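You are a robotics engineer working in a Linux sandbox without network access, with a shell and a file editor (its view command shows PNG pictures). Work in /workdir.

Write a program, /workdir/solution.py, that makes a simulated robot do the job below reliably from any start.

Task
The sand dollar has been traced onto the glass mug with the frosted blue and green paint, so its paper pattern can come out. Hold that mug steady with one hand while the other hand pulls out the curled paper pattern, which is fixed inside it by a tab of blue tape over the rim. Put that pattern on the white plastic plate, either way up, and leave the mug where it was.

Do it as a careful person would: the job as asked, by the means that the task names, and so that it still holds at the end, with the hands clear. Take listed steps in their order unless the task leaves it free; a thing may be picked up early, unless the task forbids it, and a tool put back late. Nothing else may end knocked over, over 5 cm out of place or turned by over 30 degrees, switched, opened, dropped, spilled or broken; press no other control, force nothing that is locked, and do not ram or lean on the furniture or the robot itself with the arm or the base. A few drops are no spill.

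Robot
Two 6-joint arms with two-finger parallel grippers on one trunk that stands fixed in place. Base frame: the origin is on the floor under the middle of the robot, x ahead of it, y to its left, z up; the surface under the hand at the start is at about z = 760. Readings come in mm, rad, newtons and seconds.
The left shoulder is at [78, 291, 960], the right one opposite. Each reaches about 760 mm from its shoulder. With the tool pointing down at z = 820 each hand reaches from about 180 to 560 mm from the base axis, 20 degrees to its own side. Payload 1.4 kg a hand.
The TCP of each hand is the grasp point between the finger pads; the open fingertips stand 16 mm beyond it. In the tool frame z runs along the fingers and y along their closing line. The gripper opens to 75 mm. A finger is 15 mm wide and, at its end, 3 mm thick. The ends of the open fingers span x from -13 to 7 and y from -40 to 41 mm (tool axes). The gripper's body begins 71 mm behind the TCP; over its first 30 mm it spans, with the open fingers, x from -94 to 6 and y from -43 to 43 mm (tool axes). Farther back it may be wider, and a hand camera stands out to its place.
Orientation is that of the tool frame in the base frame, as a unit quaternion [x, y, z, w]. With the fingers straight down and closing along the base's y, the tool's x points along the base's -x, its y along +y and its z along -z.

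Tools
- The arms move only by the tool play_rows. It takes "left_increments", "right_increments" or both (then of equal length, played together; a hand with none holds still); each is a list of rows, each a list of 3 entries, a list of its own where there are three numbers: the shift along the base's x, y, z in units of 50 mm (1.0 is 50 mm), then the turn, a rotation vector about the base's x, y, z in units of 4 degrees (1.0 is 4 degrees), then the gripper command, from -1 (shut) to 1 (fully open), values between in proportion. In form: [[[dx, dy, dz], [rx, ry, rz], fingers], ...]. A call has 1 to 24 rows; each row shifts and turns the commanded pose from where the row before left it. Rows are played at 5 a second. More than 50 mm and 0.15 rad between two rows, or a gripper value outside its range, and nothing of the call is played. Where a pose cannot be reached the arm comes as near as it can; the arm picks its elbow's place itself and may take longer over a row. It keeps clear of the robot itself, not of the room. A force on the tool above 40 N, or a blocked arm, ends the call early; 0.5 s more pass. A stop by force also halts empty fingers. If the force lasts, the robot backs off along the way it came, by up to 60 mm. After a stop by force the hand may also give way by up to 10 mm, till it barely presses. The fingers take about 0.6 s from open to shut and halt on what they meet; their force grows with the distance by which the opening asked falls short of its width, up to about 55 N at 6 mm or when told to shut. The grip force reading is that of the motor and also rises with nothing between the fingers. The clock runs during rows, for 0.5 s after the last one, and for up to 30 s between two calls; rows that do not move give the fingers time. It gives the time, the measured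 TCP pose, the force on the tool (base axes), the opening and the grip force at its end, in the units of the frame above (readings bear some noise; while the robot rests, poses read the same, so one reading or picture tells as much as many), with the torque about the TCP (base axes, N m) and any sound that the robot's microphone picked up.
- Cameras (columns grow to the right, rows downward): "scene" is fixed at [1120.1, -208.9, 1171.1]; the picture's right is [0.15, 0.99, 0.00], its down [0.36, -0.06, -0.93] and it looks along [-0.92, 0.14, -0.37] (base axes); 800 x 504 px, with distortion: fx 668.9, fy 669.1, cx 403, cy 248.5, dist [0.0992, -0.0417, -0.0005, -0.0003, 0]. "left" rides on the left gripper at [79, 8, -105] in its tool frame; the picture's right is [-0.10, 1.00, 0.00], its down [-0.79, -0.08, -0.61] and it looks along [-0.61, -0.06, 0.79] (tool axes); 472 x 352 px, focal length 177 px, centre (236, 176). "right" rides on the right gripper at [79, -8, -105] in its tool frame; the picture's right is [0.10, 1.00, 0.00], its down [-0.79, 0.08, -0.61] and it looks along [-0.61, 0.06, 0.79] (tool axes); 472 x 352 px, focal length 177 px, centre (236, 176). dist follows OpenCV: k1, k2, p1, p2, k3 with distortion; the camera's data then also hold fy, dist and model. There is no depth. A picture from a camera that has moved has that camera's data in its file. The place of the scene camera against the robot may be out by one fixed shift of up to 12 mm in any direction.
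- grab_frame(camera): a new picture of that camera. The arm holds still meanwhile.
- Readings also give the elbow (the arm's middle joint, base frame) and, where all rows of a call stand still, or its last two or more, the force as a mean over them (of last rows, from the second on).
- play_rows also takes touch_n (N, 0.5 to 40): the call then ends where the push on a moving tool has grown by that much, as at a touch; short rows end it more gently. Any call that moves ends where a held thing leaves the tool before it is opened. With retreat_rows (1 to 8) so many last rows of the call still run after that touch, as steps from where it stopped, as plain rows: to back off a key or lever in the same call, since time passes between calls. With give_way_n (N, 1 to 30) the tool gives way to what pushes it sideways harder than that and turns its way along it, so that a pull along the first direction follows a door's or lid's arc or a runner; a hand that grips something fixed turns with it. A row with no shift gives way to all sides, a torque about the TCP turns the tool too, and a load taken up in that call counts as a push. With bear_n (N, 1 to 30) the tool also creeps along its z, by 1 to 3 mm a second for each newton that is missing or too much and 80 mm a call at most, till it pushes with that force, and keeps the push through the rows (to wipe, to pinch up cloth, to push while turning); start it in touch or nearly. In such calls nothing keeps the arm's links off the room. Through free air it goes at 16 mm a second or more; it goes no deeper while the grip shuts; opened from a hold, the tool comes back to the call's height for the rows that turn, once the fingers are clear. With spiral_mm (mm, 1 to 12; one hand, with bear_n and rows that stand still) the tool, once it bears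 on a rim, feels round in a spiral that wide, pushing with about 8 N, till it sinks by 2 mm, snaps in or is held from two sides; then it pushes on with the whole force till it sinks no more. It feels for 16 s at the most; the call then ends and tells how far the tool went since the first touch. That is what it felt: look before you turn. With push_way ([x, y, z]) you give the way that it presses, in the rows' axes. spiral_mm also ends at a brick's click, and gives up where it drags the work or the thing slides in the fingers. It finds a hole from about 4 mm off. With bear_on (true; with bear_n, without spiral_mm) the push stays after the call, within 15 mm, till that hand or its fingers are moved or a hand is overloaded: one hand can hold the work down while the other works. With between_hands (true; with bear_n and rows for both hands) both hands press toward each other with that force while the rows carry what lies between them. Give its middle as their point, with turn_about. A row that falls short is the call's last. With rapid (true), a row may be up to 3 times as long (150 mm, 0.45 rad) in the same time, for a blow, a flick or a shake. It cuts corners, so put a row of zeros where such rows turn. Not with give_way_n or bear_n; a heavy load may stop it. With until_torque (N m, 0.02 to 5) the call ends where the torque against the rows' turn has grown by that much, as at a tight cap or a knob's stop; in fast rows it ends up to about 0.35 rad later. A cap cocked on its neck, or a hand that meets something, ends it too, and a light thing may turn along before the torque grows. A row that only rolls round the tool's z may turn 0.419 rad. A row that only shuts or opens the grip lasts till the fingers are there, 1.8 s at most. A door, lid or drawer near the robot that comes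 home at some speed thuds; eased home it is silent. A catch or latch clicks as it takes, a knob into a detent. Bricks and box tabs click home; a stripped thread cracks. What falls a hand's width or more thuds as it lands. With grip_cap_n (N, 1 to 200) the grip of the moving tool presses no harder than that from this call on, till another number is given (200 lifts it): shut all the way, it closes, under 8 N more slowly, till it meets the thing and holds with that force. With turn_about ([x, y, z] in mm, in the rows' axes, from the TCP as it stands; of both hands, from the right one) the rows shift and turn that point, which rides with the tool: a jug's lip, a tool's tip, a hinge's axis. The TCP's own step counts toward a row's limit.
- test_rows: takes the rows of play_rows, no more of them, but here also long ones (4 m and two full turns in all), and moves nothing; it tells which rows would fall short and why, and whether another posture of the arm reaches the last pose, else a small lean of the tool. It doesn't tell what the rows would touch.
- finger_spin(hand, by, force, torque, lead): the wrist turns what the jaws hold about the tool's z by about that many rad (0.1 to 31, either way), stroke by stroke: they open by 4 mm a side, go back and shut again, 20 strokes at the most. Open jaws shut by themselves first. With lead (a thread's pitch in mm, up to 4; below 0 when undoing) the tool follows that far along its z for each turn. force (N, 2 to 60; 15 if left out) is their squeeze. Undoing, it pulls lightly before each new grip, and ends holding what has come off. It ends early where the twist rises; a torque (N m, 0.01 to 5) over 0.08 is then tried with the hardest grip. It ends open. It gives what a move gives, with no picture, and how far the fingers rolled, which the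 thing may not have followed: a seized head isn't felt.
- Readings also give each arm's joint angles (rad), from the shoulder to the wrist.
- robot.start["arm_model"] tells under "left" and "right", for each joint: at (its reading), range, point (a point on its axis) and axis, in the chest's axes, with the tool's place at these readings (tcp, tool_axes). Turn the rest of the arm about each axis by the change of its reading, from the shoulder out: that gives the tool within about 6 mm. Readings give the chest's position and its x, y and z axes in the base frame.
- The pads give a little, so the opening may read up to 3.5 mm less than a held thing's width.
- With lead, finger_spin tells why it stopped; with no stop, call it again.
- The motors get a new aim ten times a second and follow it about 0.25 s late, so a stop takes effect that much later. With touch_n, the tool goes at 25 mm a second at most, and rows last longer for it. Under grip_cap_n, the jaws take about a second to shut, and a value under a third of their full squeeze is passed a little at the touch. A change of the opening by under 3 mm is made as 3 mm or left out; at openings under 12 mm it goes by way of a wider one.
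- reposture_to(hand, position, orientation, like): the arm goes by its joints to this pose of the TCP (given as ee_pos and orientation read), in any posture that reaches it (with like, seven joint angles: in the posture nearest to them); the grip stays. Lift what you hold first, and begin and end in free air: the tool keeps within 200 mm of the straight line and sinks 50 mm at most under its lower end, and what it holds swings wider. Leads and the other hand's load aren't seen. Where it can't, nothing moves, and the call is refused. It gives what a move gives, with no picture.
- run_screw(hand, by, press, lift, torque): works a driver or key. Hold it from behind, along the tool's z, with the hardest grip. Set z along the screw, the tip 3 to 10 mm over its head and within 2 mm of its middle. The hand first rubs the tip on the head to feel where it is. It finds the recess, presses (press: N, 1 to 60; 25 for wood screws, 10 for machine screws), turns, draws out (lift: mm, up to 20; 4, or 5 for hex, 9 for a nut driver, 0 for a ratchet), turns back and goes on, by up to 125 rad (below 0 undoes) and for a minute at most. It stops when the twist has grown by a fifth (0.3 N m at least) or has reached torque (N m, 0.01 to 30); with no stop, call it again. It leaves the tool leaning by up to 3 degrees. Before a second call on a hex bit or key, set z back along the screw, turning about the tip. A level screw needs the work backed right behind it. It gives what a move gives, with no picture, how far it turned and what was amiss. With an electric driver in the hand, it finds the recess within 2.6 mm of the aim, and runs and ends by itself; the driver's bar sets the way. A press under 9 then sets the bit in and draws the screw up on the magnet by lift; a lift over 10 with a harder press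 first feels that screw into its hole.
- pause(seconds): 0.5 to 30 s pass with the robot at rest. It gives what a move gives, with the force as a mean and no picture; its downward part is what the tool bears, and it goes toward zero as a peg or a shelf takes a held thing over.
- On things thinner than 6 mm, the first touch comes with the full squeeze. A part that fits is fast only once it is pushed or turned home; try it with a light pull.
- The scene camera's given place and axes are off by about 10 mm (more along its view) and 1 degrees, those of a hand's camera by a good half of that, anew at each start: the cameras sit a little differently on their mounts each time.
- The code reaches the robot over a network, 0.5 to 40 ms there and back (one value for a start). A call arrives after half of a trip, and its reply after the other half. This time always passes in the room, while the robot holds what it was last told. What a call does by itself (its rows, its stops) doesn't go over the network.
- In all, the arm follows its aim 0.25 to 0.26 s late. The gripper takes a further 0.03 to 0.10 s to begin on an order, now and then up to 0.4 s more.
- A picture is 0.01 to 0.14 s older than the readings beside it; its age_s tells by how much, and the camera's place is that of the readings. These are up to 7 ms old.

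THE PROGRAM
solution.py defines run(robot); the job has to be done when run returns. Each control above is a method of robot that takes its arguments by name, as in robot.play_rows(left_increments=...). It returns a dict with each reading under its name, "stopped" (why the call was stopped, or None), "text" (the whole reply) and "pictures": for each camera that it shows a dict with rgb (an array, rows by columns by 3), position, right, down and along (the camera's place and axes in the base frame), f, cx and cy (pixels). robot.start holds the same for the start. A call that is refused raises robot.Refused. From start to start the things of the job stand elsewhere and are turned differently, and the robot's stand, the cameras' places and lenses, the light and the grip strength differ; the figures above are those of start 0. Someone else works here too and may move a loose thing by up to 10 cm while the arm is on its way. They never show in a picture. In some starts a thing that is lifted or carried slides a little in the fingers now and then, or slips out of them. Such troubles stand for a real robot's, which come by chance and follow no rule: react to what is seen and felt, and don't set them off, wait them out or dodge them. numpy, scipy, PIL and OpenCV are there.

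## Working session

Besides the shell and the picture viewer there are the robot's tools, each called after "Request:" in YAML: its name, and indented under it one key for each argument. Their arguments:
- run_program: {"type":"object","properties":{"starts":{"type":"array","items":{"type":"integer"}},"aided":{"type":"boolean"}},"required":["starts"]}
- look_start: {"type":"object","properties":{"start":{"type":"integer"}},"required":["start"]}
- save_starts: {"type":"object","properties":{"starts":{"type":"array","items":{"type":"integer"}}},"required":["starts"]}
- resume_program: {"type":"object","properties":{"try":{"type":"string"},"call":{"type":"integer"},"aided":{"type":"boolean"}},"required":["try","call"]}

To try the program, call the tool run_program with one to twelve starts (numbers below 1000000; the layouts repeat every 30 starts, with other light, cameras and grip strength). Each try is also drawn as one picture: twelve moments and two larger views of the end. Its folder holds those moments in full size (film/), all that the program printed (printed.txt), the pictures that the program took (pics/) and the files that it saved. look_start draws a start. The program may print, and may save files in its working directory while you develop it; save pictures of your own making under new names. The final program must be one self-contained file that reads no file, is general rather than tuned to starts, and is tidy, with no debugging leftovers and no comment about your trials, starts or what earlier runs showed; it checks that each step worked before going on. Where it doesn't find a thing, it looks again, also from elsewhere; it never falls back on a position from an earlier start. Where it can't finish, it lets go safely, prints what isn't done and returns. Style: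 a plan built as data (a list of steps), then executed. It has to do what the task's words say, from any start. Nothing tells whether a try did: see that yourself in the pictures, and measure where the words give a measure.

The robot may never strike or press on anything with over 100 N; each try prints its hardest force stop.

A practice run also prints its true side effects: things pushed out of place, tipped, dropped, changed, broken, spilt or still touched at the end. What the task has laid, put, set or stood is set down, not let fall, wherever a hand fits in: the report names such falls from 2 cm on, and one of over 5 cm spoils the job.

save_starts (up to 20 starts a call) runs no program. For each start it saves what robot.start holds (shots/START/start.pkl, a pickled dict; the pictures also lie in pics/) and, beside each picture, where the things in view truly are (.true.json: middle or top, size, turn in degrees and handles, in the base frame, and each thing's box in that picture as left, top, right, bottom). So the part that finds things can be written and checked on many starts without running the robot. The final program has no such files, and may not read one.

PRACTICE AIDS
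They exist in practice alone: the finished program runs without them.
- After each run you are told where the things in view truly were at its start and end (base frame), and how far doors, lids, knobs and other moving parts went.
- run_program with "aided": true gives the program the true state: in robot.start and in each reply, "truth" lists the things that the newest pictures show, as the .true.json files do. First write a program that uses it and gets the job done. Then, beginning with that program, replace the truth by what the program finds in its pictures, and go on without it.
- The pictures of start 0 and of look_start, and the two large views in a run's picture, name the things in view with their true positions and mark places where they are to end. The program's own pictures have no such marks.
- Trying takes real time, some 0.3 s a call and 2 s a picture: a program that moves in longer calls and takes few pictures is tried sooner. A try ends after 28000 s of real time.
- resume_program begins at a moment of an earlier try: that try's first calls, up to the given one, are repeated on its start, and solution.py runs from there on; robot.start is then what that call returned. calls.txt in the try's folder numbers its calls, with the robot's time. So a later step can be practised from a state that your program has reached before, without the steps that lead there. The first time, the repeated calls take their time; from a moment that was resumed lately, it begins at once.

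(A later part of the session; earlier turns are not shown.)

Request:
run_program:
  starts: [0,4,8,11,16,22,24,28]

```text
start 0: the program ran to its end; ended at 131 s after 88 calls; force stops 0; side effects: none; picture: runs/021_start0/film.png
truly, at the start (base frame, mm): painted glass mug middle [465.0, 138.0, 807.0], turned -123.0 degrees; taped pattern middle [412.0, 130.0, 822.0], turned -123.0 degrees; plastic plate middle [413.0, -216.0, 769.0], turned -47.0 degrees
truly, at the end (base frame, mm): painted glass mug middle [470.0, 140.0, 807.0], turned -128.0 degrees; taped pattern middle [423.0, -218.0, 769.0], turned -103.0 degrees; plastic plate middle [413.0, -216.0, 769.0], turned -47.0 degrees; stirring stick middle [620.0, -500.0, 761.0], turned -84.0 degrees
truly, parts that move: grey bottle flip lid turns from 0 (shut) to 150 (open) degrees: -0 at the start, -0 to -0 on the way, -0 at the end; white bottle flip lid turns from 0 (shut) to 150 (open) degrees: -0 at the start, -0 to -0 on the way, -0 at the end
roles left 6.4 (4, -6) (164, 38) 
Couldn't lay the pattern on the plate: let go on purpose
Done.

start 4: the program ran to its end; ended at 212 s after 136 calls; force stops 0; side effects: plate was pushed out of place; pattern was dropped, not set down; taped pattern was let fall 16 cm into its place; picture: runs/021_start4/film.png
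truly, at the start (base frame, mm): painted glass mug middle [431.0, 29.0, 807.0], turned 35.0 degrees; taped pattern middle [483.0, 17.0, 822.0], turned 35.0 degrees; plastic plate middle [408.0, -276.0, 769.0], turned 106.0 degrees; mixing cup middle [620.0, -385.0, 780.0], turned -90.0 degrees
truly, at the end (base frame, mm): painted glass mug middle [429.0, 31.0, 807.0], turned 35.0 degrees; taped pattern middle [516.0, -165.0, 770.0], turned -21.0 degrees; plastic plate middle [435.0, -312.0, 769.0], turned 138.0 degrees; mixing cup middle [620.0, -385.0, 780.0], turned -90.0 degrees; blue-stained cup middle [763.0, -127.0, 820.0], turned -90.0 degrees; stirring stick middle [570.0, -500.0, 761.0], turned -84.0 degrees; paper towel middle [762.0, -17.0, 761.0], its own corners [[631.0, 11.0, 761.0], [687.0, -128.0, 761.0], [893.0, -45.0, 761.0], [838.0, 93.0, 761.0]], 100% lying open; soft-grip round brush middle [749.0, 2.0, 764.0], turned 22.0 degrees; soft-grip flat brush middle [750.0, 15.0, 765.0], turned 18.0 degrees; detail brush middle [827.0, -82.0, 764.0], turned 93.0 degrees; ochre-stained cup middle [872.0, -183.0, 828.0], turned -90.0 degrees; nozzle cap middle [875.0, -98.0, 772.0], turned 36.0 degrees; upturned paint cap middle [745.0, 121.0, 768.0], turned -70.0 degrees
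truly, parts that move: grey bottle flip lid turns from 0 (shut) to 150 (open) degrees: -0 at the start, -0 to -0 on the way, -0 at the end; white bottle flip lid turns from 0 (shut) to 150 (open) degrees: -0 at the start, -0 to -0 on the way, -0 at the end; flow medium bottle flip lid turns from 0 (shut) to 150 (open) degrees: -0 at the start, -0 to -0 on the way, -0 at the end
roles right 6.8 (352, 48) (192, -10) 
Couldn't lay the pattern on the plate: let go on purpose
Couldn't lay the pattern on the plate: stopped in row 5 (right hand): the held thing left the tool; the commanded pose is now the measured one
Couldn't lay the pattern on the plate: stopped in row 5 (right hand): the held thing left the tool; the commanded pose is now the measured one
Couldn't pick the fallen pattern up: the fingers missed the pattern's tab

start 8: the program ran to its end; ended at 137 s after 89 calls; force stops 0; side effects: none; picture: runs/021_start8/film.png
truly, at the start (base frame, mm): painted glass mug middle [470.0, 76.0, 807.0], turned -114.0 degrees; taped pattern middle [419.0, 59.0, 822.0], turned -114.0 degrees; plastic plate middle [416.0, -342.0, 769.0], turned -9.0 degrees; mixing cup middle [670.0, -385.0, 780.0], turned -90.0 degrees; blank glass mug middle [663.0, 681.0, 807.0], turned 70.0 degrees; stirring stick middle [620.0, -500.0, 761.0], turned -84.0 degrees
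truly, at the end (base frame, mm): painted glass mug middle [467.0, 80.0, 807.0], turned -119.0 degrees; taped pattern middle [428.0, -339.0, 769.0], turned -102.0 degrees; plastic plate middle [416.0, -342.0, 769.0], turned -9.0 degrees; stirring stick middle [620.0, -500.0, 761.0], turned -84.0 degrees
truly, parts that move: grey bottle flip lid turns from 0 (shut) to 150 (open) degrees: -0 at the start, -0 to -0 on the way, -0 at the end
roles left 6.6 (3, -12) (165, 46) 
Couldn't lay the pattern on the plate: let go on purpose
Done.

start 11: the program ran to its end; ended at 140 s after 88 calls; force stops 0; side effects: none; picture: runs/021_start11/film.png
truly, at the start (base frame, mm): painted glass mug middle [399.0, 65.0, 807.0], turned 109.0 degrees; taped pattern middle [425.0, 111.0, 822.0], turned 109.0 degrees; plastic plate middle [414.0, -302.0, 769.0], turned 70.0 degrees; mixing cup middle [620.0, -335.0, 780.0], turned -90.0 degrees
truly, at the end (base frame, mm): painted glass mug middle [397.0, 65.0, 807.0], turned 108.0 degrees; taped pattern middle [426.0, -303.0, 774.0], turned 110.0 degrees; plastic plate middle [414.0, -302.0, 769.0], turned 70.0 degrees; stirring stick middle [570.0, -450.0, 761.0], turned -84.0 degrees; mixing cup middle [620.0, -335.0, 780.0], turned -90.0 degrees
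truly, parts that move: grey bottle flip lid turns from 0 (shut) to 150 (open) degrees: -0 at the start, -0 to -0 on the way, -0 at the end; white bottle flip lid turns from 0 (shut) to 150 (open) degrees: -0 at the start, -0 to -0 on the way, -0 at the end; flow medium bottle flip lid turns from 0 (shut) to 150 (open) degrees: -0 at the start, -0 to -0 on the way, -0 at the end
roles left 7.1 (6, 18) (158, 54) 
Couldn't lay the pattern on the plate: let go on purpose
Done.

start 16: the program ran to its end; ended at 157 s after 93 calls; force stops 0; side effects: none; picture: runs/021_start16/film.png
truly, at the start (base frame, mm): painted glass mug middle [443.0, 95.0, 807.0], turned -146.0 degrees; taped pattern middle [391.0, 109.0, 822.0], turned -146.0 degrees; plastic plate middle [387.0, -164.0, 769.0], turned 24.0 degrees
truly, at the end (base frame, mm): painted glass mug middle [440.0, 95.0, 807.0], turned -143.0 degrees; taped pattern middle [370.0, -157.0, 769.0], turned 42.0 degrees; plastic plate middle [380.0, -161.0, 769.0], turned 17.0 degrees; stirring stick middle [570.0, -500.0, 761.0], turned -84.0 degrees; mixing cup middle [620.0, -385.0, 780.0], turned -90.0 degrees
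truly, parts that move: grey bottle flip lid turns from 0 (shut) to 150 (open) degrees: -0 at the start, -0 to -0 on the way, -0 at the end
roles left 7.1 (4, 0) (179, 38) 
Couldn't lay the pattern on the plate: let go on purpose
Done.

start 22: the program ran to its end; ended at 138 s after 88 calls; force stops 0; side effects: none; picture: runs/021_start22/film.png
truly, at the start (base frame, mm): painted glass mug middle [465.0, -10.0, 807.0], turned -71.0 degrees; taped pattern middle [439.0, -56.0, 822.0], turned -71.0 degrees; plastic plate middle [409.0, -374.0, 769.0], turned 33.0 degrees; masking tape roll middle [691.0, 309.0, 772.0], turned -65.0 degrees; mixing cup middle [620.0, -385.0, 780.0], turned -90.0 degrees; blank glass mug middle [613.0, 681.0, 807.0], turned 70.0 degrees; stirring stick middle [570.0, -500.0, 761.0], turned -84.0 degrees; primer cap middle [758.0, 272.0, 841.0], turned -6.0 degrees; primer bottle middle [758.0, 272.0, 803.0], turned -6.0 degrees
truly, at the end (base frame, mm): painted glass mug middle [465.0, -9.0, 807.0], turned -70.0 degrees; taped pattern middle [401.0, -369.0, 774.0], turned -80.0 degrees; plastic plate middle [409.0, -374.0, 769.0], turned 33.0 degrees; stirring stick middle [570.0, -500.0, 761.0], turned -84.0 degrees; mixing cup middle [620.0, -385.0, 780.0], turned -90.0 degrees
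truly, parts that move: grey bottle flip lid turns from 0 (shut) to 150 (open) degrees: -0 at the start, -0 to -0 on the way, -0 at the end; flow medium bottle flip lid turns from 0 (shut) to 150 (open) degrees: -0 at the start, -0 to -0 on the way, -0 at the end
roles left 8.2 (352, 54) (135, 30) 
Couldn't lay the pattern on the plate: let go on purpose
Done.

start 24: the program ran to its end; ended at 162 s after 102 calls; force stops 0; side effects: pattern was dropped, not set down; taped pattern was let fall 17 cm into its place; picture: runs/021_start24/film.png
truly, at the start (base frame, mm): painted glass mug middle [384.0, 163.0, 807.0], turned -157.0 degrees; taped pattern middle [335.0, 186.0, 822.0], turned -157.0 degrees; plastic plate middle [352.0, -141.0, 769.0], turned 67.0 degrees; masking tape roll middle [691.0, 309.0, 772.0], turned -65.0 degrees; primer cap middle [758.0, 271.0, 841.0], turned -6.0 degrees; primer bottle middle [758.0, 271.0, 803.0], turned -6.0 degrees
truly, at the end (base frame, mm): painted glass mug middle [385.0, 163.0, 807.0], turned -159.0 degrees; taped pattern middle [377.0, 3.0, 773.0], turned 158.0 degrees; plastic plate middle [359.0, -115.0, 769.0], turned 65.0 degrees; stirring stick middle [570.0, -500.0, 761.0], turned -84.0 degrees; mixing cup middle [620.0, -385.0, 780.0], turned -90.0 degrees
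roles left 6.8 (4, 0) (179, 38) 
Couldn't lay the pattern on the plate: let go on purpose
Couldn't pick the fallen pattern up: the fingers can't get at the pattern
Couldn't pick the fallen pattern up: the fingers missed the pattern's tab
Couldn't pick the fallen pattern up: the fingers can't get at the pattern

start 28: the program ran to its end; ended at 139 s after 95 calls; force stops 0; side effects: pattern was dropped, not set down; picture: runs/021_start28/film.png
truly, at the start (base frame, mm): painted glass mug middle [423.0, 49.0, 807.0], turned -78.0 degrees; taped pattern middle [391.0, 6.0, 822.0], turned -78.0 degrees; plastic plate middle [463.0, -300.0, 769.0], turned 24.0 degrees; blank glass mug middle [663.0, 681.0, 807.0], turned 70.0 degrees; mixing cup middle [670.0, -385.0, 780.0], turned -90.0 degrees; masking tape roll middle [741.0, 309.0, 772.0], turned -65.0 degrees
truly, at the end (base frame, mm): painted glass mug middle [422.0, 45.0, 807.0], turned -76.0 degrees; taped pattern middle [485.0, -202.0, 775.0], turned 87.0 degrees; plastic plate middle [463.0, -300.0, 769.0], turned 24.0 degrees; mixing cup middle [670.0, -385.0, 780.0], turned -90.0 degrees; stirring stick middle [620.0, -500.0, 761.0], turned -84.0 degrees; blue-stained cup middle [813.0, -127.0, 820.0], turned -90.0 degrees; upturned paint cap middle [795.0, 121.0, 768.0], turned -70.0 degrees; soft-grip round brush middle [799.0, 2.0, 764.0], turned 22.0 degrees; soft-grip flat brush middle [800.0, 15.0, 765.0], turned 18.0 degrees; paper towel middle [812.0, -17.0, 761.0], its own corners [[681.0, 11.0, 761.0], [737.0, -128.0, 761.0], [943.0, -45.0, 761.0], [888.0, 93.0, 761.0]], 100% lying open
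roles right 6.2 (357, -12) (190, 46) 
Couldn't lay the pattern on the plate: let go on purpose
Couldn't pick the fallen pattern up: the fingers missed the pattern's tab
Couldn't pick the fallen pattern up: the fingers can't get at the pattern
Couldn't pick the fallen pattern up: the fingers can't get at the pattern
```

```bash
cd /workdir; cat mk.sh; wc -l src/*.py; cat src/f_job.py
```

```text
#!/bin/sh
cd /workdir
if [ "$1" = final ]; then cat src/[a-w]_*.py > solution.py; else cat src/[a-w]_*.py src/z_dev.py > solution.py; fi
python -c "import solution"
   65 src/a_head.py
  289 src/b_vision.py
  146 src/c_arms.py
  210 src/d_plan.py
  166 src/e_robot.py
  355 src/f_job.py
   63 src/x_exp.py
   22 src/y_exp.py
   62 src/z_dev.py
 1378 total


# ------------------------------------------------------------------ the job

AREA = (np.array([230.0, -560.0]), np.array([700.0, 520.0]))
LOOK_AT = [(440, 130), (440, -220), (470, 340), (520, -30), (450, -420), (330, 20), (580, 180), (330, 260), (570, -250)]
ON_RIM, IN_HAND, LOOSE, ON_PLATE = 'on the rim', 'in the hand', 'loose', 'on the plate'
WALL_WIDTH, TAB_WIDTH, TAB_BREADTH = (2, 8.5), (7, 14), (16, 36)
RIM_OPENING, PICK_OPENING = 32.0, 48.0
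SWING = 8.0  # how far a mug that is lifted by one side swings in under the hand


def in_area(place):
    return place is not None and (AREA[0] < place[:2]).all() and (place[:2] < AREA[1]).all()


class Job:
    """What is known of the things, and the steps that work on them."""

    def __init__(self, robot):
        self.arms = Arms(robot)
        self.plate = self.mug = self.roles = None
        self.home, self.fetched = None, False  # where the mug stood when first gripped, and whether it's been carried off
        self.aloft = None  # the hand that has lifted the mug, and its height at the grip
        self.pattern = ON_RIM
        self.carrier, self.held = None, np.zeros((0, 3))  # the hand with the pattern, and its outline in the tool frame
        self.tools = SLANTS  # the tool's axes with which it can be laid down
        self.last_at = None  # where the pattern last was, once it's loose
        self.clear_height = 0.0  # how high that hand has to be before it moves off
        self.at_rim = {}  # the grips that hands are at, or on their way into
        self.failed = []

    # -------------------------------------------------------------- getting about

    def go(self, hand, goal):
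        loaded = hand == self.carrier
        self.arms.travel(hand, goal, self.mug, self.held if loaded else self.held[:0], 25 if loaded else 35)

    def park(self, hand):
        if np.abs(self.arms.joints(hand) - PARKED[hand]).max() > 0.15:
            self.go(hand, PARKED[hand])

    def looks_at(self, target, distances):
        """Views of a place as (hand, view), from the nearer hand first."""
        for hand in sorted(SIDE, key=lambda hand: apart(target, base_of(hand)) + 300 * (hand == self.carrier)):
            goal = next((goal for goal in (lookout(hand, target, distance) for distance in distances) if goal is not None), None)
            if goal is not None:
                if arm_gap(arm_at(hand, goal)[2], self.arms.balls(OTHER[hand])) < 60:
                    self.park(OTHER[hand])
                self.go(hand, goal)
                yield hand, self.arms.view(hand)

    def looks_round(self, first=None):
        """Views of the table: of a likely place, or else from where the hands are, and then of one part after another."""
        if first is None:
            yield from ((hand, self.arms.view(hand)) for hand in SIDE)
        for x, y in ([] if first is None else [first[:2]]) + LOOK_AT:
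            yield from itertools.islice(self.looks_at(np.array([x, y, 810.0]), (330, 400)), 1)

    # -------------------------------------------------------------- finding the things

    def plate_seen(self, hand, view):
        places = (self.arms.levelled(hand, ring, PLATE_RIM_Z) for ring in plates_in(view, *AREA) if ring.support > 0.55)
        return next(filter(in_area, places), None)

    def mug_seen(self, hand, view, support):
        """The mug with the pattern, or the one near where it last stood, and whether the tab is on its rim; or None."""
        for ring in rims_in(view, *AREA):
            centre, tab = self.arms.levelled(hand, ring, RIM_Z), tab_on(view, ring)
            if ring.support < support or not in_area(centre) or apart(centre, self.plate) < 110:
                continue
            if tab is not None or (self.mug and apart(centre, self.mug.centre) < 130):
                return Mug(centre, UP, self.mug.tab if tab is None else tab), tab is not None
        return None

    def find_plate(self):
        for look in self.looks_round(self.plate):
            glimpse = self.plate_seen(*look)
            for close in () if glimpse is None else self.looks_at(glimpse, (290, 340, 400)):
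                plate = self.plate_seen(*close)
                if plate is not None:
                    self.plate = plate
                    return
        raise Trouble("the plate isn't to be seen")

    def find_mug(self):
        for look in self.looks_round(self.mug and self.mug.centre):
            glimpse = self.mug_seen(*look, 0.33)
            for close in self.looks_at(glimpse[0].centre, (225, 290)) if glimpse else ():
                sight = self.mug_seen(*close, 0.5)
                if sight:
                    self.mug, taped = sight
                    if self.pattern in (ON_RIM, LOOSE):
                        self.pattern = ON_RIM if taped else LOOSE
                    return
        raise Trouble("the mug isn't to be seen")

    # -------------------------------------------------------------- working at the mug

    def rim_seen(self, hand, expected):
        """The mug as a hand near it sees it; a camera too low over the rim leaves what's expected as it is."""
        view = self.arms.view(hand)
        height = (view.place - expected.centre) @ expected.normal
        if height < 30:
            return expected
        ring = rim_near(view, self.arms.pivot(hand), expected)
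        if ring.support < 0.3:
            raise Trouble(f"the {hand} hand doesn't see the mug where it stood")
        tab = tab_on(view, ring) if height > 85 and self.pattern == ON_RIM else None
        if tab is not None and abs(wrapped(tab - expected.tab)) > 0.35:
            raise Trouble('the mug has been turned')
        return Mug(ring.centre, ring.normal, expected.tab if tab is None else tab)

    def pinch_rim(self, hand, grip, force, widths):
        """Bring the open fingers down over the rim, looking again on the way, and shut them; gives the mug as seen."""
        arms = self.arms
        arms.openings[hand] = RIM_OPENING
        self.go(hand, joints_for(hand, *grip_pose(self.mug, grip, HOVER)))
        self.at_rim[hand], seen = grip, self.mug
        for rise, within in ((62, 6), (grip.depth + 19, 4), (0, 2.5)):
            seen = self.rim_seen(hand, seen)
            arms.reach(hand, *grip_pose(seen, grip, rise), within)
        if not widths[0] < arms.shut(hand, force) < widths[1]:
            raise Trouble(f'the {hand} fingers missed their grip on the rim')
        return seen

    def leave_rim(self, hand):
        grip = self.at_rim.pop(hand)
        self.arms.open(hand, RIM_OPENING)
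        p, R = self.arms.pose(hand)
        rise = min(RIM_Z + grip.p[2] + HOVER - p[2], HOVER - 10)
        if rise > 10:
            self.arms.shift(hand, rise * R @ (grip.way_in @ grip.R))

    def set_mug_down(self):
        """Lower the lifted mug till the table takes it."""
        hand, height = self.aloft
        self.aloft = None
        for _ in range(3):
            above = self.arms.pose(hand)[0][2] - height
            touched = self.arms.shift(hand, -(above + 7) * UP, 4, touch_n=7)
            if self.arms.pose(hand)[0][2] < height + (9 if touched else -2):
                break

    def carry_mug(self, carry):
        """Lift the mug a little by its wall, set it down at the target, and see where it has come to stand."""
        arms, hand = self.arms, carry.hand
        self.park(OTHER[hand])
        self.pinch_rim(hand, carry.grip, 45, WALL_WIDTH)
        p, R = arms.pose(hand)
        self.home, self.fetched, self.aloft = self.home or self.mug, True, (hand, p[2])
        goal = grip_pose(carry.target, carry.grip)[0]
        shift = goal - grip_pose(self.mug, carry.grip)[0] + SWING * unit((carry.target.centre - goal) * [1, 1, 0])
        arms.shift(hand, 16 * UP, 6)
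        spin, self.mug = turn((carry.target.tab - self.mug.tab) * UP), carry.target
        arms.settle(hand, p + shift + 12 * UP, spin @ R, 3, 10)
        self.set_mug_down()
        self.leave_rim(hand)
        self.find_mug()

    def fetch_mug(self):
        self.roles = choose_roles(self.mug, self.plate, self.failed)
        awkward = not self.roles or self.roles.cost > 16 or len(self.failed) > 1 and self.roles.cost > 7.5
        fetch = awkward and choose_fetch(self.mug, self.plate)
        if fetch:
            self.carry_mug(fetch)
            self.roles = choose_roles(self.mug, self.plate) or choose_roles(fetch.target, self.plate)
        if not self.roles:
            raise Trouble("the hands can't reach the mug")

    def return_mug(self):
        """See that the mug stands where it did, and carry it back if it doesn't."""
        if not self.fetched:
            self.find_mug()
        for allowed in (12 if self.fetched else 30, 12, 20):
            carry = choose_carry(self.mug, self.home)
            if apart(self.mug.centre, self.home.centre) < allowed and abs(wrapped(self.mug.tab - self.home.tab)) < 0.3:
                break
            if not np.isfinite(carry.cost):
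                raise Trouble("the hands can't reach the mug")
            self.carry_mug(carry)
        if apart(self.mug.centre, self.home.centre) > 30:
            raise Trouble("the mug doesn't come to stand in its place")
        self.home, self.fetched = None, False

    def hold_mug(self):
        self.park(self.roles.puller)
        self.pinch_rim(self.roles.holder, self.roles.hold, 25, WALL_WIDTH)
        self.home = self.home or self.mug

    def pull_pattern(self):
        arms, hand = self.arms, self.roles.puller
        seen = self.pinch_rim(hand, self.roles.pinch, 25, TAB_WIDTH)
        if not WALL_WIDTH[0] < arms.width(self.roles.holder) < WALL_WIDTH[1]:
            raise Trouble('the mug is no longer held')
        p, R = arms.pose(hand)
        del self.at_rim[hand]
        self.pattern, self.carrier, self.clear_height = IN_HAND, hand, p[2] + PULL + 12
        self.held, self.tools = (PATTERN @ mug_frame(seen).T + seen.centre - p) @ R, SLANTS
        for share, inward in ((0.18, 0), (0.45, 4), (0.72, 6), (1, 6)):
            arms.move(hand, p + mug_frame(seen) @ [-inward, 0, share * PULL], R, 8)
        if arms.width(hand) < 4:
            raise Trouble('the tab slipped out of the fingers')
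        self.lift_pattern()

    def lift_pattern(self):
        """Raise the pattern till its lower edge is well over the rim, as far as the other arm leaves room."""
        arms, hand = self.arms, self.carrier
        for _ in range(3):
            lack = self.clear_height - arms.pose(hand)[0][2]
            goal = arms.raised(hand, lack + 8)
            if lack < 5 or arm_gap(arm_at(hand, goal)[2], arms.balls(OTHER[hand])) < 12:
                break
            arms.by_joints(hand, [arms.joints(hand), goal], 10)

    def release_mug(self):
        self.leave_rim(self.roles.holder)

    # -------------------------------------------------------------- working at the plate

    def lay_pattern(self):
        arms, hand = self.arms, self.carrier
        self.park(OTHER[hand])
        self.lift_pattern()
        laying = choose_laying(hand, self.held, self.tools, self.plate, self.mug)
        if not laying:
            raise Trouble("the plate is out of the hand's reach")
        floor = np.r_[self.plate[:2], PLATE_FLOOR_Z]
        self.go(hand, joints_for(hand, floor + laying.p + 80 * UP, laying.R))
        rings = plates_in(arms.view(hand), floor[:2] - 110, floor[:2] + 110)
        plate = arms.levelled(hand, rings[0], PLATE_RIM_Z) if rings else None
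        if plate is None or apart(plate, self.plate) > 35:
            raise Trouble('the plate stands elsewhere now')
        ring = rings[0]
        for rise in (35, 0):
            slant = tilt_to(ring.normal)
            arms.reach(hand, ring.centre + slant @ (laying.p + (rise + PLATE_FLOOR_Z - PLATE_RIM_Z) * UP), slant @ laying.R)
            if rise:
                closer = fit_plate(arms.view(hand), ring.centre, ring.normal, 0.02)
                if closer.support < 0.25 or np.linalg.norm(closer.centre - ring.centre) > 15:
                    raise Trouble('the plate stands elsewhere now')
                ring = closer
        self.pattern, self.carrier, self.last_at = LOOSE, None, self.plate
        for _ in range(2):
            arms.open(hand, arms.width(hand) + 8)
        p, R = arms.pose(hand)
        for share in (0.3, 1):
            arms.move(hand, p + share * slant @ way_back(laying.R) + 6 * UP, R, 8)
        arms.shift(hand, 65 * UP)

    def pattern_seen(self, view, near, within):
        """The loose pattern within a distance of a place, unless it's in the mug; or None."""
        return next((lying for lying in patterns_in(view, near[:2] - within, near[:2] + within)
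                     if apart(lying.disc, near) < within and apart(lying.disc, self.mug.centre) > 55), None)

    def check_pattern(self):
        for _, view in self.looks_at(self.plate, (260, 320, 400)):
            for ring in plates_in(view, self.plate[:2] - 110, self.plate[:2] + 110):
                lying = self.pattern_seen(view, ring.centre, 100)
                if lying and apart((lying.disc + lying.tab) / 2, ring.centre) < 70:
                    self.pattern = ON_PLATE
                    return
        raise Trouble("the pattern isn't to be seen on the plate")

    def find_pattern(self):
        """Look for the loose pattern round where it last was."""
        near = self.mug.centre if self.last_at is None else self.last_at
        for _, view in itertools.chain(self.looks_at(np.r_[near[:2], LYING_Z], (320, 400)), self.looks_round(self.plate)):
            glimpse = self.pattern_seen(view, near, 260)
            for _, close in self.looks_at(glimpse.disc, (240, 300, 380)) if glimpse else ():
                lying = self.pattern_seen(close, glimpse.disc, 60)
                if lying:
                    return lying
        raise Trouble("the pattern isn't to be seen")

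    def pick_pattern_up(self):
        """Take a pattern that has fallen beside the plate by the sides of its tab."""
        arms, lying = self.arms, self.find_pattern()
        self.last_at = lying.disc
        if apart((lying.disc + lying.tab) / 2, self.plate) < 65:
            return
        pick = choose_pick(lying, self.plate, self.mug)
        if not pick:
            raise Trouble("the fingers can't get at the pattern")
        hand, grip = pick
        self.park(OTHER[hand])
        arms.openings[hand] = 75.0
        self.go(hand, joints_for(hand, *grip_pose(tab_spot(lying), grip, HOVER)))
        lying = self.pattern_seen(arms.view(hand), lying.disc, 45) or lying
        arms.openings[hand] = PICK_OPENING
        p, R = grip_pose(tab_spot(lying), grip)
        arms.reach(hand, p + 6 * unit(lying.tab - lying.disc) + 32 * UP, R, 4)
        error = arms.feel_down(hand, p[2] - 22) - p[2]
        arms.shift(hand, 10 * UP, 6)
        tab = tape_near(arms.view(hand), lying.tab + error * UP)
        if tab is None:
            raise Trouble("the pattern's tab isn't between the fingers")
        lying = Lying(lying.disc + tab - lying.tab, tab)
        for rise in (9, 2):
            arms.settle(hand, grip_pose(tab_spot(lying), grip)[0] + rise * UP, R, 3, 6)
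        if not TAB_BREADTH[0] < arms.shut(hand, 12) < TAB_BREADTH[1]:
            arms.open(hand, PICK_OPENING)
            raise Trouble("the fingers missed the pattern's tab")
        self.pattern, self.carrier, self.clear_height = IN_HAND, hand, RIM_Z + 50
        self.held, self.tools = flat_load(lying, *arms.pose(hand))
        arms.shift(hand, 60 * grip.way_in, 10)

    def clear_hands(self):
        for hand in SIDE:
            self.park(hand)

    def back_off(self):
        """After a trouble: set the mug down, let go of all but the pattern, and raise the hands."""
        if self.aloft:
            self.set_mug_down()
        if self.carrier and self.arms.width(self.carrier) < 4:
            self.pattern, self.carrier, self.last_at = LOOSE, None, self.arms.pose(self.carrier)[0]
        self.failed += list(self.at_rim.items())[-1:]
        for hand in reversed(list(self.at_rim)):
            self.leave_rim(hand)
        for hand in SIDE:
            below = RIM_Z + 30 - self.arms.pose(hand)[0][2]
            if below > 10:
                self.arms.shift(hand, below * UP)


Step = namedtuple('Step', 'name action needed')

PLAN = [
    Step('find the plate', Job.find_plate, lambda job: job.pattern != ON_PLATE),
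    Step('find the mug', Job.find_mug, lambda job: True),
    Step('have the mug within reach of both hands', Job.fetch_mug, lambda job: job.pattern == ON_RIM),
    Step('hold the mug', Job.hold_mug, lambda job: job.pattern == ON_RIM),
    Step('pull the pattern out', Job.pull_pattern, lambda job: job.pattern == ON_RIM),
    Step('let go of the mug', Job.release_mug, lambda job: bool(job.at_rim)),
    Step('pick the fallen pattern up', Job.pick_pattern_up, lambda job: job.pattern == LOOSE),
    Step('lay the pattern on the plate', Job.lay_pattern, lambda job: job.pattern == IN_HAND),
    Step('see that the pattern lies on the plate', Job.check_pattern, lambda job: job.pattern != ON_PLATE),
    Step('leave the mug where it was', Job.return_mug, lambda job: job.home is not None),
    Step('take the hands clear', Job.clear_hands, lambda job: True),
]


def run(robot):
    job = Job(robot)
    for _ in range(4):
        try:
            for step in PLAN:
                if step.needed(job):
                    step.action(job)
            print('Done.')
            return
        except Trouble as trouble:
            print(f"Couldn't {step.name}: {trouble}")
            job.back_off()
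```

```bash
cd /workdir; cat src/a_head.py src/e_robot.py src/z_dev.py
```

```text
"""Pull the taped paper pattern out of the painted glass mug and lay it on the plate.

One hand pinches the mug's wall, the other pinches the tab of tape across the rim and draws the pattern up.
All places come from the hand cameras. Lengths are in mm and angles in rad, in the base frame unless named otherwise.
"""
import itertools
import math
from collections import namedtuple

import cv2
import numpy as np
from scipy.ndimage import map_coordinates
from scipy.optimize import least_squares
from scipy.spatial.transform import Rotation, Slerp

UP = np.array([0.0, 0.0, 1.0])
SIDE = {'left': 1.0, 'right': -1.0}
OTHER = {'left': 'right', 'right': 'left'}

# The things' own measures.
TABLE_Z = 760.0
RIM_R, RIM_Z = 54.5, 853.0
TAB_R, TAB_THICKNESS = 56.3, 10.6
HANDLE_FROM_TAB = math.radians(-96.5)
PLATE_R, PLATE_RIM_Z, PLATE_FLOOR_Z = 104.0, 777.0, 764.0
LYING_Z = 770.0


def dot(a, b):
    return (a * b).sum(-1)


def unit(v):
    return v / np.linalg.norm(v, axis=-1, keepdims=True)


def turn(rotvec):
    return Rotation.from_rotvec(rotvec).as_matrix()


def turn_between(start, end):
    return Rotation.from_matrix(end @ start.T).as_rotvec()


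def bearing(angle):
    return np.array([math.cos(angle), math.sin(angle), 0.0])


def wrapped(angle):
    return (angle + math.pi) % (2 * math.pi) - math.pi


def apart(a, b):
    """The distance between two places as seen from above."""
    return float(np.linalg.norm((a - b)[:2]))


def tilt_to(normal):
    """The least turn that takes the vertical to a normal."""
    return turn(np.cross(UP, normal) / max(np.sinc(math.acos(min(normal[2], 1.0)) / math.pi), 1e-6))


def circle(centre, radius, normal=UP, count=72):
    t = np.arange(count) * 2 * math.pi / count
    return centre + radius * np.c_[np.cos(t), np.sin(t), 0 * t] @ tilt_to(normal).T


# ------------------------------------------------------------------ moving

# The gaps to keep on the way to the other arm, the mug, the table and the trunk, and how fast they widen from a closer start.
MARGINS, WIDENING = np.array([30, 45, 130, 25]), np.array([0, 80, 0, 0])
LAG = np.array([3.5, 9.5, 6, 6.5, 5, 4]) / 1000  # how far friction keeps each joint behind its command


class Trouble(Exception):
    """A step didn't work."""


class Arms:
    """The robot's two arms and their cameras."""

    def __init__(self, robot):
        self.robot, self.readings = robot, robot.start
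        self.openings = {hand: 75.0 for hand in SIDE}
        self.leads = {hand: np.zeros(6) for hand in SIDE}  # how far the joints' commands are ahead of their readings
        self.mounts = {hand: nominal_mount(hand) + (0.0,) for hand in SIDE}
        for hand in SIDE:
            self.view(hand)

    def pose(self, hand):
        return (np.array(self.readings[hand + '_ee_pos'], float),
                Rotation.from_quat(self.readings[hand + '_orientation']).as_matrix())

    def joints(self, hand):
        return joints_for(hand, *self.pose(hand))

    def balls(self, hand):
        return arm_at(hand, self.joints(hand))[2]

    def width(self, hand):
        return self.readings[hand + '_width']

    def view(self, hand):
        """What a hand's camera sees now; its mount is measured anew till the fingers' outline fits well."""
        picture = self.robot.grab_frame(camera=hand)['pictures'][hand]
        if self.mounts[hand][2] < 0.9 and self.width(hand) > 60:
            measured = calibrate_mount(View(picture, *nominal_mount(hand)), self.width(hand))
            if measured[2] > max(self.mounts[hand][2], 0.6):
                self.mounts[hand] = measured
        (p, R), (place, axes, _) = self.pose(hand), self.mounts[hand]
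        view = View(picture, p + R @ place, R @ axes)
        view.free = clear_of_hand(View(picture, place, axes), self.width(hand))
        return view

    def pivot(self, hand):
        """The point about which a hand mostly tilts away from its reading: under or over its wrist."""
        p, R = self.pose(hand)
        return p - (TOOL_LENGTH + WRIST_LINK) * R[:, 2] * [1, 1, 0]

    def levelled(self, hand, ring, height):
        """Where a level ring that a hand sees truly lies: its slant in the picture is an error in the hand's reading."""
        centre = self.pivot(hand) + (ring.centre - self.pivot(hand)) @ tilt_to(ring.normal)
        return np.r_[centre[:2], height] if abs(centre[2] - height) < 30 else None

    def play(self, hand, steps, **options):
        """Play shifts and turns of a tool; tells whether a touch that was asked for ended them."""
        rows = [[(shift / 50).tolist(), (np.degrees(rotvec) / 4).tolist(), self.openings[hand] / 37.5 - 1]
                for shift, rotvec in steps]
        for first in range(0, len(rows), 24):
            aim = self.pose(hand)[0] + sum(shift for shift, _ in steps[first:first + 24])
            try:
                self.readings = self.robot.play_rows(**{hand + '_increments': rows[first:first + 24]}, **options)
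            except self.robot.Refused as refusal:
                raise Trouble(f'the {hand} arm refused to move: {refusal}') from None
            stop = self.readings['stopped']
            if stop and 'touch_n' in options and 'held thing' not in stop:
                return True
            if stop and not ('blocked' in stop and np.linalg.norm(aim - self.pose(hand)[0]) < 35):
                raise Trouble(stop)
        return False

    def follow(self, hand, places, axes, pace, **options):
        """Move along closely spaced poses that begin at the present one, at up to a pace in mm a row."""
        turns = Rotation.from_matrix(axes)
        lengths = np.max([np.linalg.norm(np.diff(places, axis=0), axis=1), 280 * (turns[1:] * turns[:-1].inv()).magnitude(),
                          220 * np.abs(np.diff(joints_for(hand, places, axes)[:, :3], axis=0)).max(1)], 0)
        along = np.r_[0, np.cumsum(lengths + 1e-6)]
        count = math.ceil(along[-1] / pace)
        shares = np.ones(1) if count == 1 else np.r_[0.5, np.ones(count - 1), 0.5]
        stops = np.clip(np.r_[0, np.cumsum(shares)] / shares.sum(), 0, 1) * along[-1]
        places = np.stack([np.interp(stops, along, column) for column in places.T], 1)
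        return self.lead_through(hand, places, Slerp(along, turns)(stops).as_matrix(), **options)

    def lead_through(self, hand, places, axes, **options):
        """Play a row for each pose after the present one, with each joint's command ahead by what friction takes."""
        q, leads = joints_for(hand, places, axes), [self.leads[hand]]
        low, high = np.clip(leads[0], -2.5 * LAG, -LAG), np.clip(leads[0], LAG, 2.5 * LAG)
        for step in np.diff(q, axis=0):
            leads.append(np.clip(leads[-1] + 5 * step, low, high) if step.any() else leads[-1])
        (plain, plain_axes, _), (ahead, ahead_axes, _) = arm_at(hand, q), arm_at(hand, q + leads)
        axes = ahead_axes @ np.swapaxes(plain_axes, 1, 2) @ axes
        self.leads[hand] = np.zeros(6)
        touched = self.play(hand, list(zip(np.diff(places + ahead - plain, axis=0), map(turn_between, axes, axes[1:]))), **options)
        if not self.readings['stopped']:
            self.leads[hand] = np.clip(leads[-1] + 0.7 * (q[-1] - self.joints(hand)), -5 * LAG, 5 * LAG)
        return touched

    def move(self, hand, p, R, pace=15, **options):
        """Move in a straight line."""
        here, axes = self.pose(hand)
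        return self.follow(hand, np.array([here, p]), np.array([axes, R]), pace, **options)

    def shift(self, hand, by, pace=15, **options):
        p, R = self.pose(hand)
        return self.move(hand, p + by, R, pace, **options)

    def settle(self, hand, p, R, within=2.5, pace=15):
        """Move in a straight line, then make up for what the soft joints leave; tells how far off the hand ends."""
        for attempt in range(4):
            self.move(hand, p, R, pace)
            miss = np.linalg.norm(p - self.pose(hand)[0])
            if not within + attempt * 0.7 < miss < 20 - 3 * attempt:
                break
        return miss

    def reach(self, hand, p, R, within=2.5):
        if self.settle(hand, p, R, within) > 9:
            raise Trouble(f"the {hand} hand didn't get to its place")

    def feel_down(self, hand, lowest):
        """Lower a hand in short steps till something holds it up, or to a height; gives how far down it came."""
        p, R = self.pose(hand)
        for height in np.arange(p[2] - 6, lowest - 5, -6):
            self.move(hand, np.r_[p[:2], height], R, 4)
            if self.pose(hand)[0][2] > height + 5 and self.readings[hand + '_force'][2] > 3.5:
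                break
        return self.pose(hand)[0][2]

    def travel(self, hand, goal, mug, load=np.zeros((0, 3)), pace=35):
        """Go to joint angles, with a load given as points in the tool frame, clear of other arm, mug, table and trunk."""
        other, radii = self.balls(OTHER[hand]), np.r_[BALL_RADII, np.full(len(load), 8)]

        def gaps(q):
            p, R, balls = arm_at(hand, q)
            loaded = np.concatenate([balls, p[..., None, :] + load @ np.swapaxes(R, -1, -2)], -2)
            height = table_gap(loaded, radii)
            return np.stack([arm_gap(loaded, other, radii), mug_gap(loaded, mug, radii) if mug else height, height,
                             trunk_gap(balls)], -1)

        routes = (find_route(hand, self.joints(hand), goal, gaps, *needs) for needs in ((MARGINS, WIDENING), (0.55 * MARGINS, 0)))
        corners = next((route for route in routes if route is not None), None)
        if corners is None or gaps(goal)[0] < 5:
            raise Trouble(f'the {hand} arm has no clear way')
        self.by_joints(hand, corners, pace)

    def by_joints(self, hand, corners, pace):
        q = np.concatenate([np.linspace(a, b, 30) for a, b in zip(corners, corners[1:])])
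        self.follow(hand, *arm_at(hand, q)[:2], pace)

    def raised(self, hand, by):
        """The joint angles that lift a hand from the shoulder, which even a stretched arm can do."""
        return self.joints(hand) - np.array([0, by / (apart(self.pose(hand)[0], base_of(hand)) - 20), 0, 0, 0, 0])

    def open(self, hand, opening, rows=3, **options):
        self.openings[hand] = opening
        self.lead_through(hand, *(np.array([part] * (rows + 1)) for part in self.pose(hand)), **options)

    def shut(self, hand, force):
        """Close the fingers with a force at the most; gives the width of what they hold."""
        self.open(hand, 0.0, 7, grip_cap_n=force)
        return self.width(hand)


# ---- development hooks
import pickle, os
np.set_printoptions(precision=1,suppress=True,linewidth=190)
LOG=[]; _run=run; FULL=open('full.txt','w') if __name__!='solution' or not os.path.exists('mk.sh') else open(os.devnull,'w')
_print=print
def print(*a): _print(*a); _print(*a,file=FULL,flush=True)
def note(*a): _print(*a,file=FULL,flush=True)
def _t(arms): return 't%.0f'%arms.readings['time_s']
def _wrap(cls,name,after):
    f=getattr(cls,name)
    def g(self,*a,**k):
        r=f(self,*a,**k); after(self,r,*a,**k); return r
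    setattr(cls,name,g)
_wrap(Arms,'view',lambda s,v,h:LOG.append((h,v.rgb.astype(np.uint8),v.f,v.middle,v.place,v.axes,v.free.astype(bool),s.pose(h),s.readings['time_s'])))
_wrap(Arms,'shut',lambda s,w,h,f:note('   ',_t(s),'shut',h,w,s.readings[h+'_grip_force'],s.pose(h)[0]))
_wrap(Arms,'move',lambda s,r,h,p,R,*a,**k:note('          ',_t(s),'move',h,p,'miss',s.pose(h)[0]-p,np.degrees(turn_between(R,s.pose(h)[1])),'q',np.round(s.joints(h)*100).astype(int),s.readings[h+'_force']))
_wrap(Job,'mug_seen',lambda s,r,h,v,sup:note('   ',_t(s.arms),'mug',h,r and (r[0].centre[:2],round(math.degrees(r[0].tab)),r[1])))
_wrap(Job,'plate_seen',lambda s,r,h,v:note('   ',_t(s.arms),'plate',h,r))
_play=Arms.play
def _p(self,hand,steps,**o):
    try: return _play(self,hand,steps,**o)
    finally:
        x=[l[:90] for l in self.readings.get('text','').split('\n') if l and not l.startswith(('left','right','chest','time','truth','stops so'))]
        if x or 'touch_n' in o: note('   ',_t(self),hand,self.pose(hand)[0],self.readings[hand+'_force'],self.width(hand),x)
Arms.play=_p
_fp=fit_plate
def fit_plate(view,centre,normal=UP,slack=0.06):
    r=_fp(view,centre,normal,slack)
    if slack<0.05: note('       fit_plate',r.centre-centre,np.degrees(r.normal[:2]),'sup %.2f h %.0f'%(r.support,(view.place-r.centre)@r.normal))
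    return r
_rn=rim_near
def rim_near(view,pivot,mug):
    r=_rn(view,pivot,mug); t=tab_on(view,r); note('       rim #%d'%(len(LOG)-1),r.centre-mug.centre,np.degrees(r.normal[:2]),'sup %.2f h %.0f'%(r.support,(view.place-r.centre)@r.normal),t and round(math.degrees(wrapped(t-mug.tab)))); return r
_pi=patterns_in
def patterns_in(view,low,high):
    r=_pi(view,low,high); note('       patterns #%d'%(len(LOG)-1),r); return r
def _d(g): return (round(math.degrees(math.atan2(g.p[1],g.p[0]))%360),round(math.degrees(math.asin(-g.R[2,0]))))
def _step(st):
    def act(job):
        note(_t(job.arms),st.name)
        st.action(job)
        if st.action is Job.fetch_mug and job.roles: print('roles',job.roles.puller,'%.1f'%job.roles.cost,_d(job.roles.pinch),_d(job.roles.hold),'fetched' if job.home else '')
    return st._replace(action=act)
PLAN=[_step(s) for s in PLAN]
CALLS=[]
class Spy:
    def __init__(s,robot):
        s.r=robot; s.start=robot.start; s.Refused=robot.Refused; CALLS.append((None,{k:v for k,v in robot.start.items() if k!='pictures'}))
    def grab_frame(s,**k): return s.r.grab_frame(**k)
    def play_rows(s,**k):
        r=s.r.play_rows(**k); CALLS.append((k,{a:v for a,v in r.items() if a!='pictures'})); return r
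def run(robot):
    try: _run(Spy(robot))
    finally: pickle.dump(LOG,open('log.pkl','wb')); pickle.dump(CALLS,open('calls.pkl','wb'))
_wrap(Arms,'by_joints',lambda s,r,h,c,pace:note('          ',_t(s),'joints',h,len(c),'at',s.pose(h)[0],'miss',s.pose(h)[0]-arm_at(h,c[-1])[0]))
_fr=find_route
def find_route(h,a,b,g,m,w):
    import time; t=time.process_time(); r=_fr(h,a,b,g,m,w)
    if r is None or len(r)>2: note('           route',w,None if r is None else len(r),g(a),g(b),'%.1fs'%(time.process_time()-t))
    return r
```

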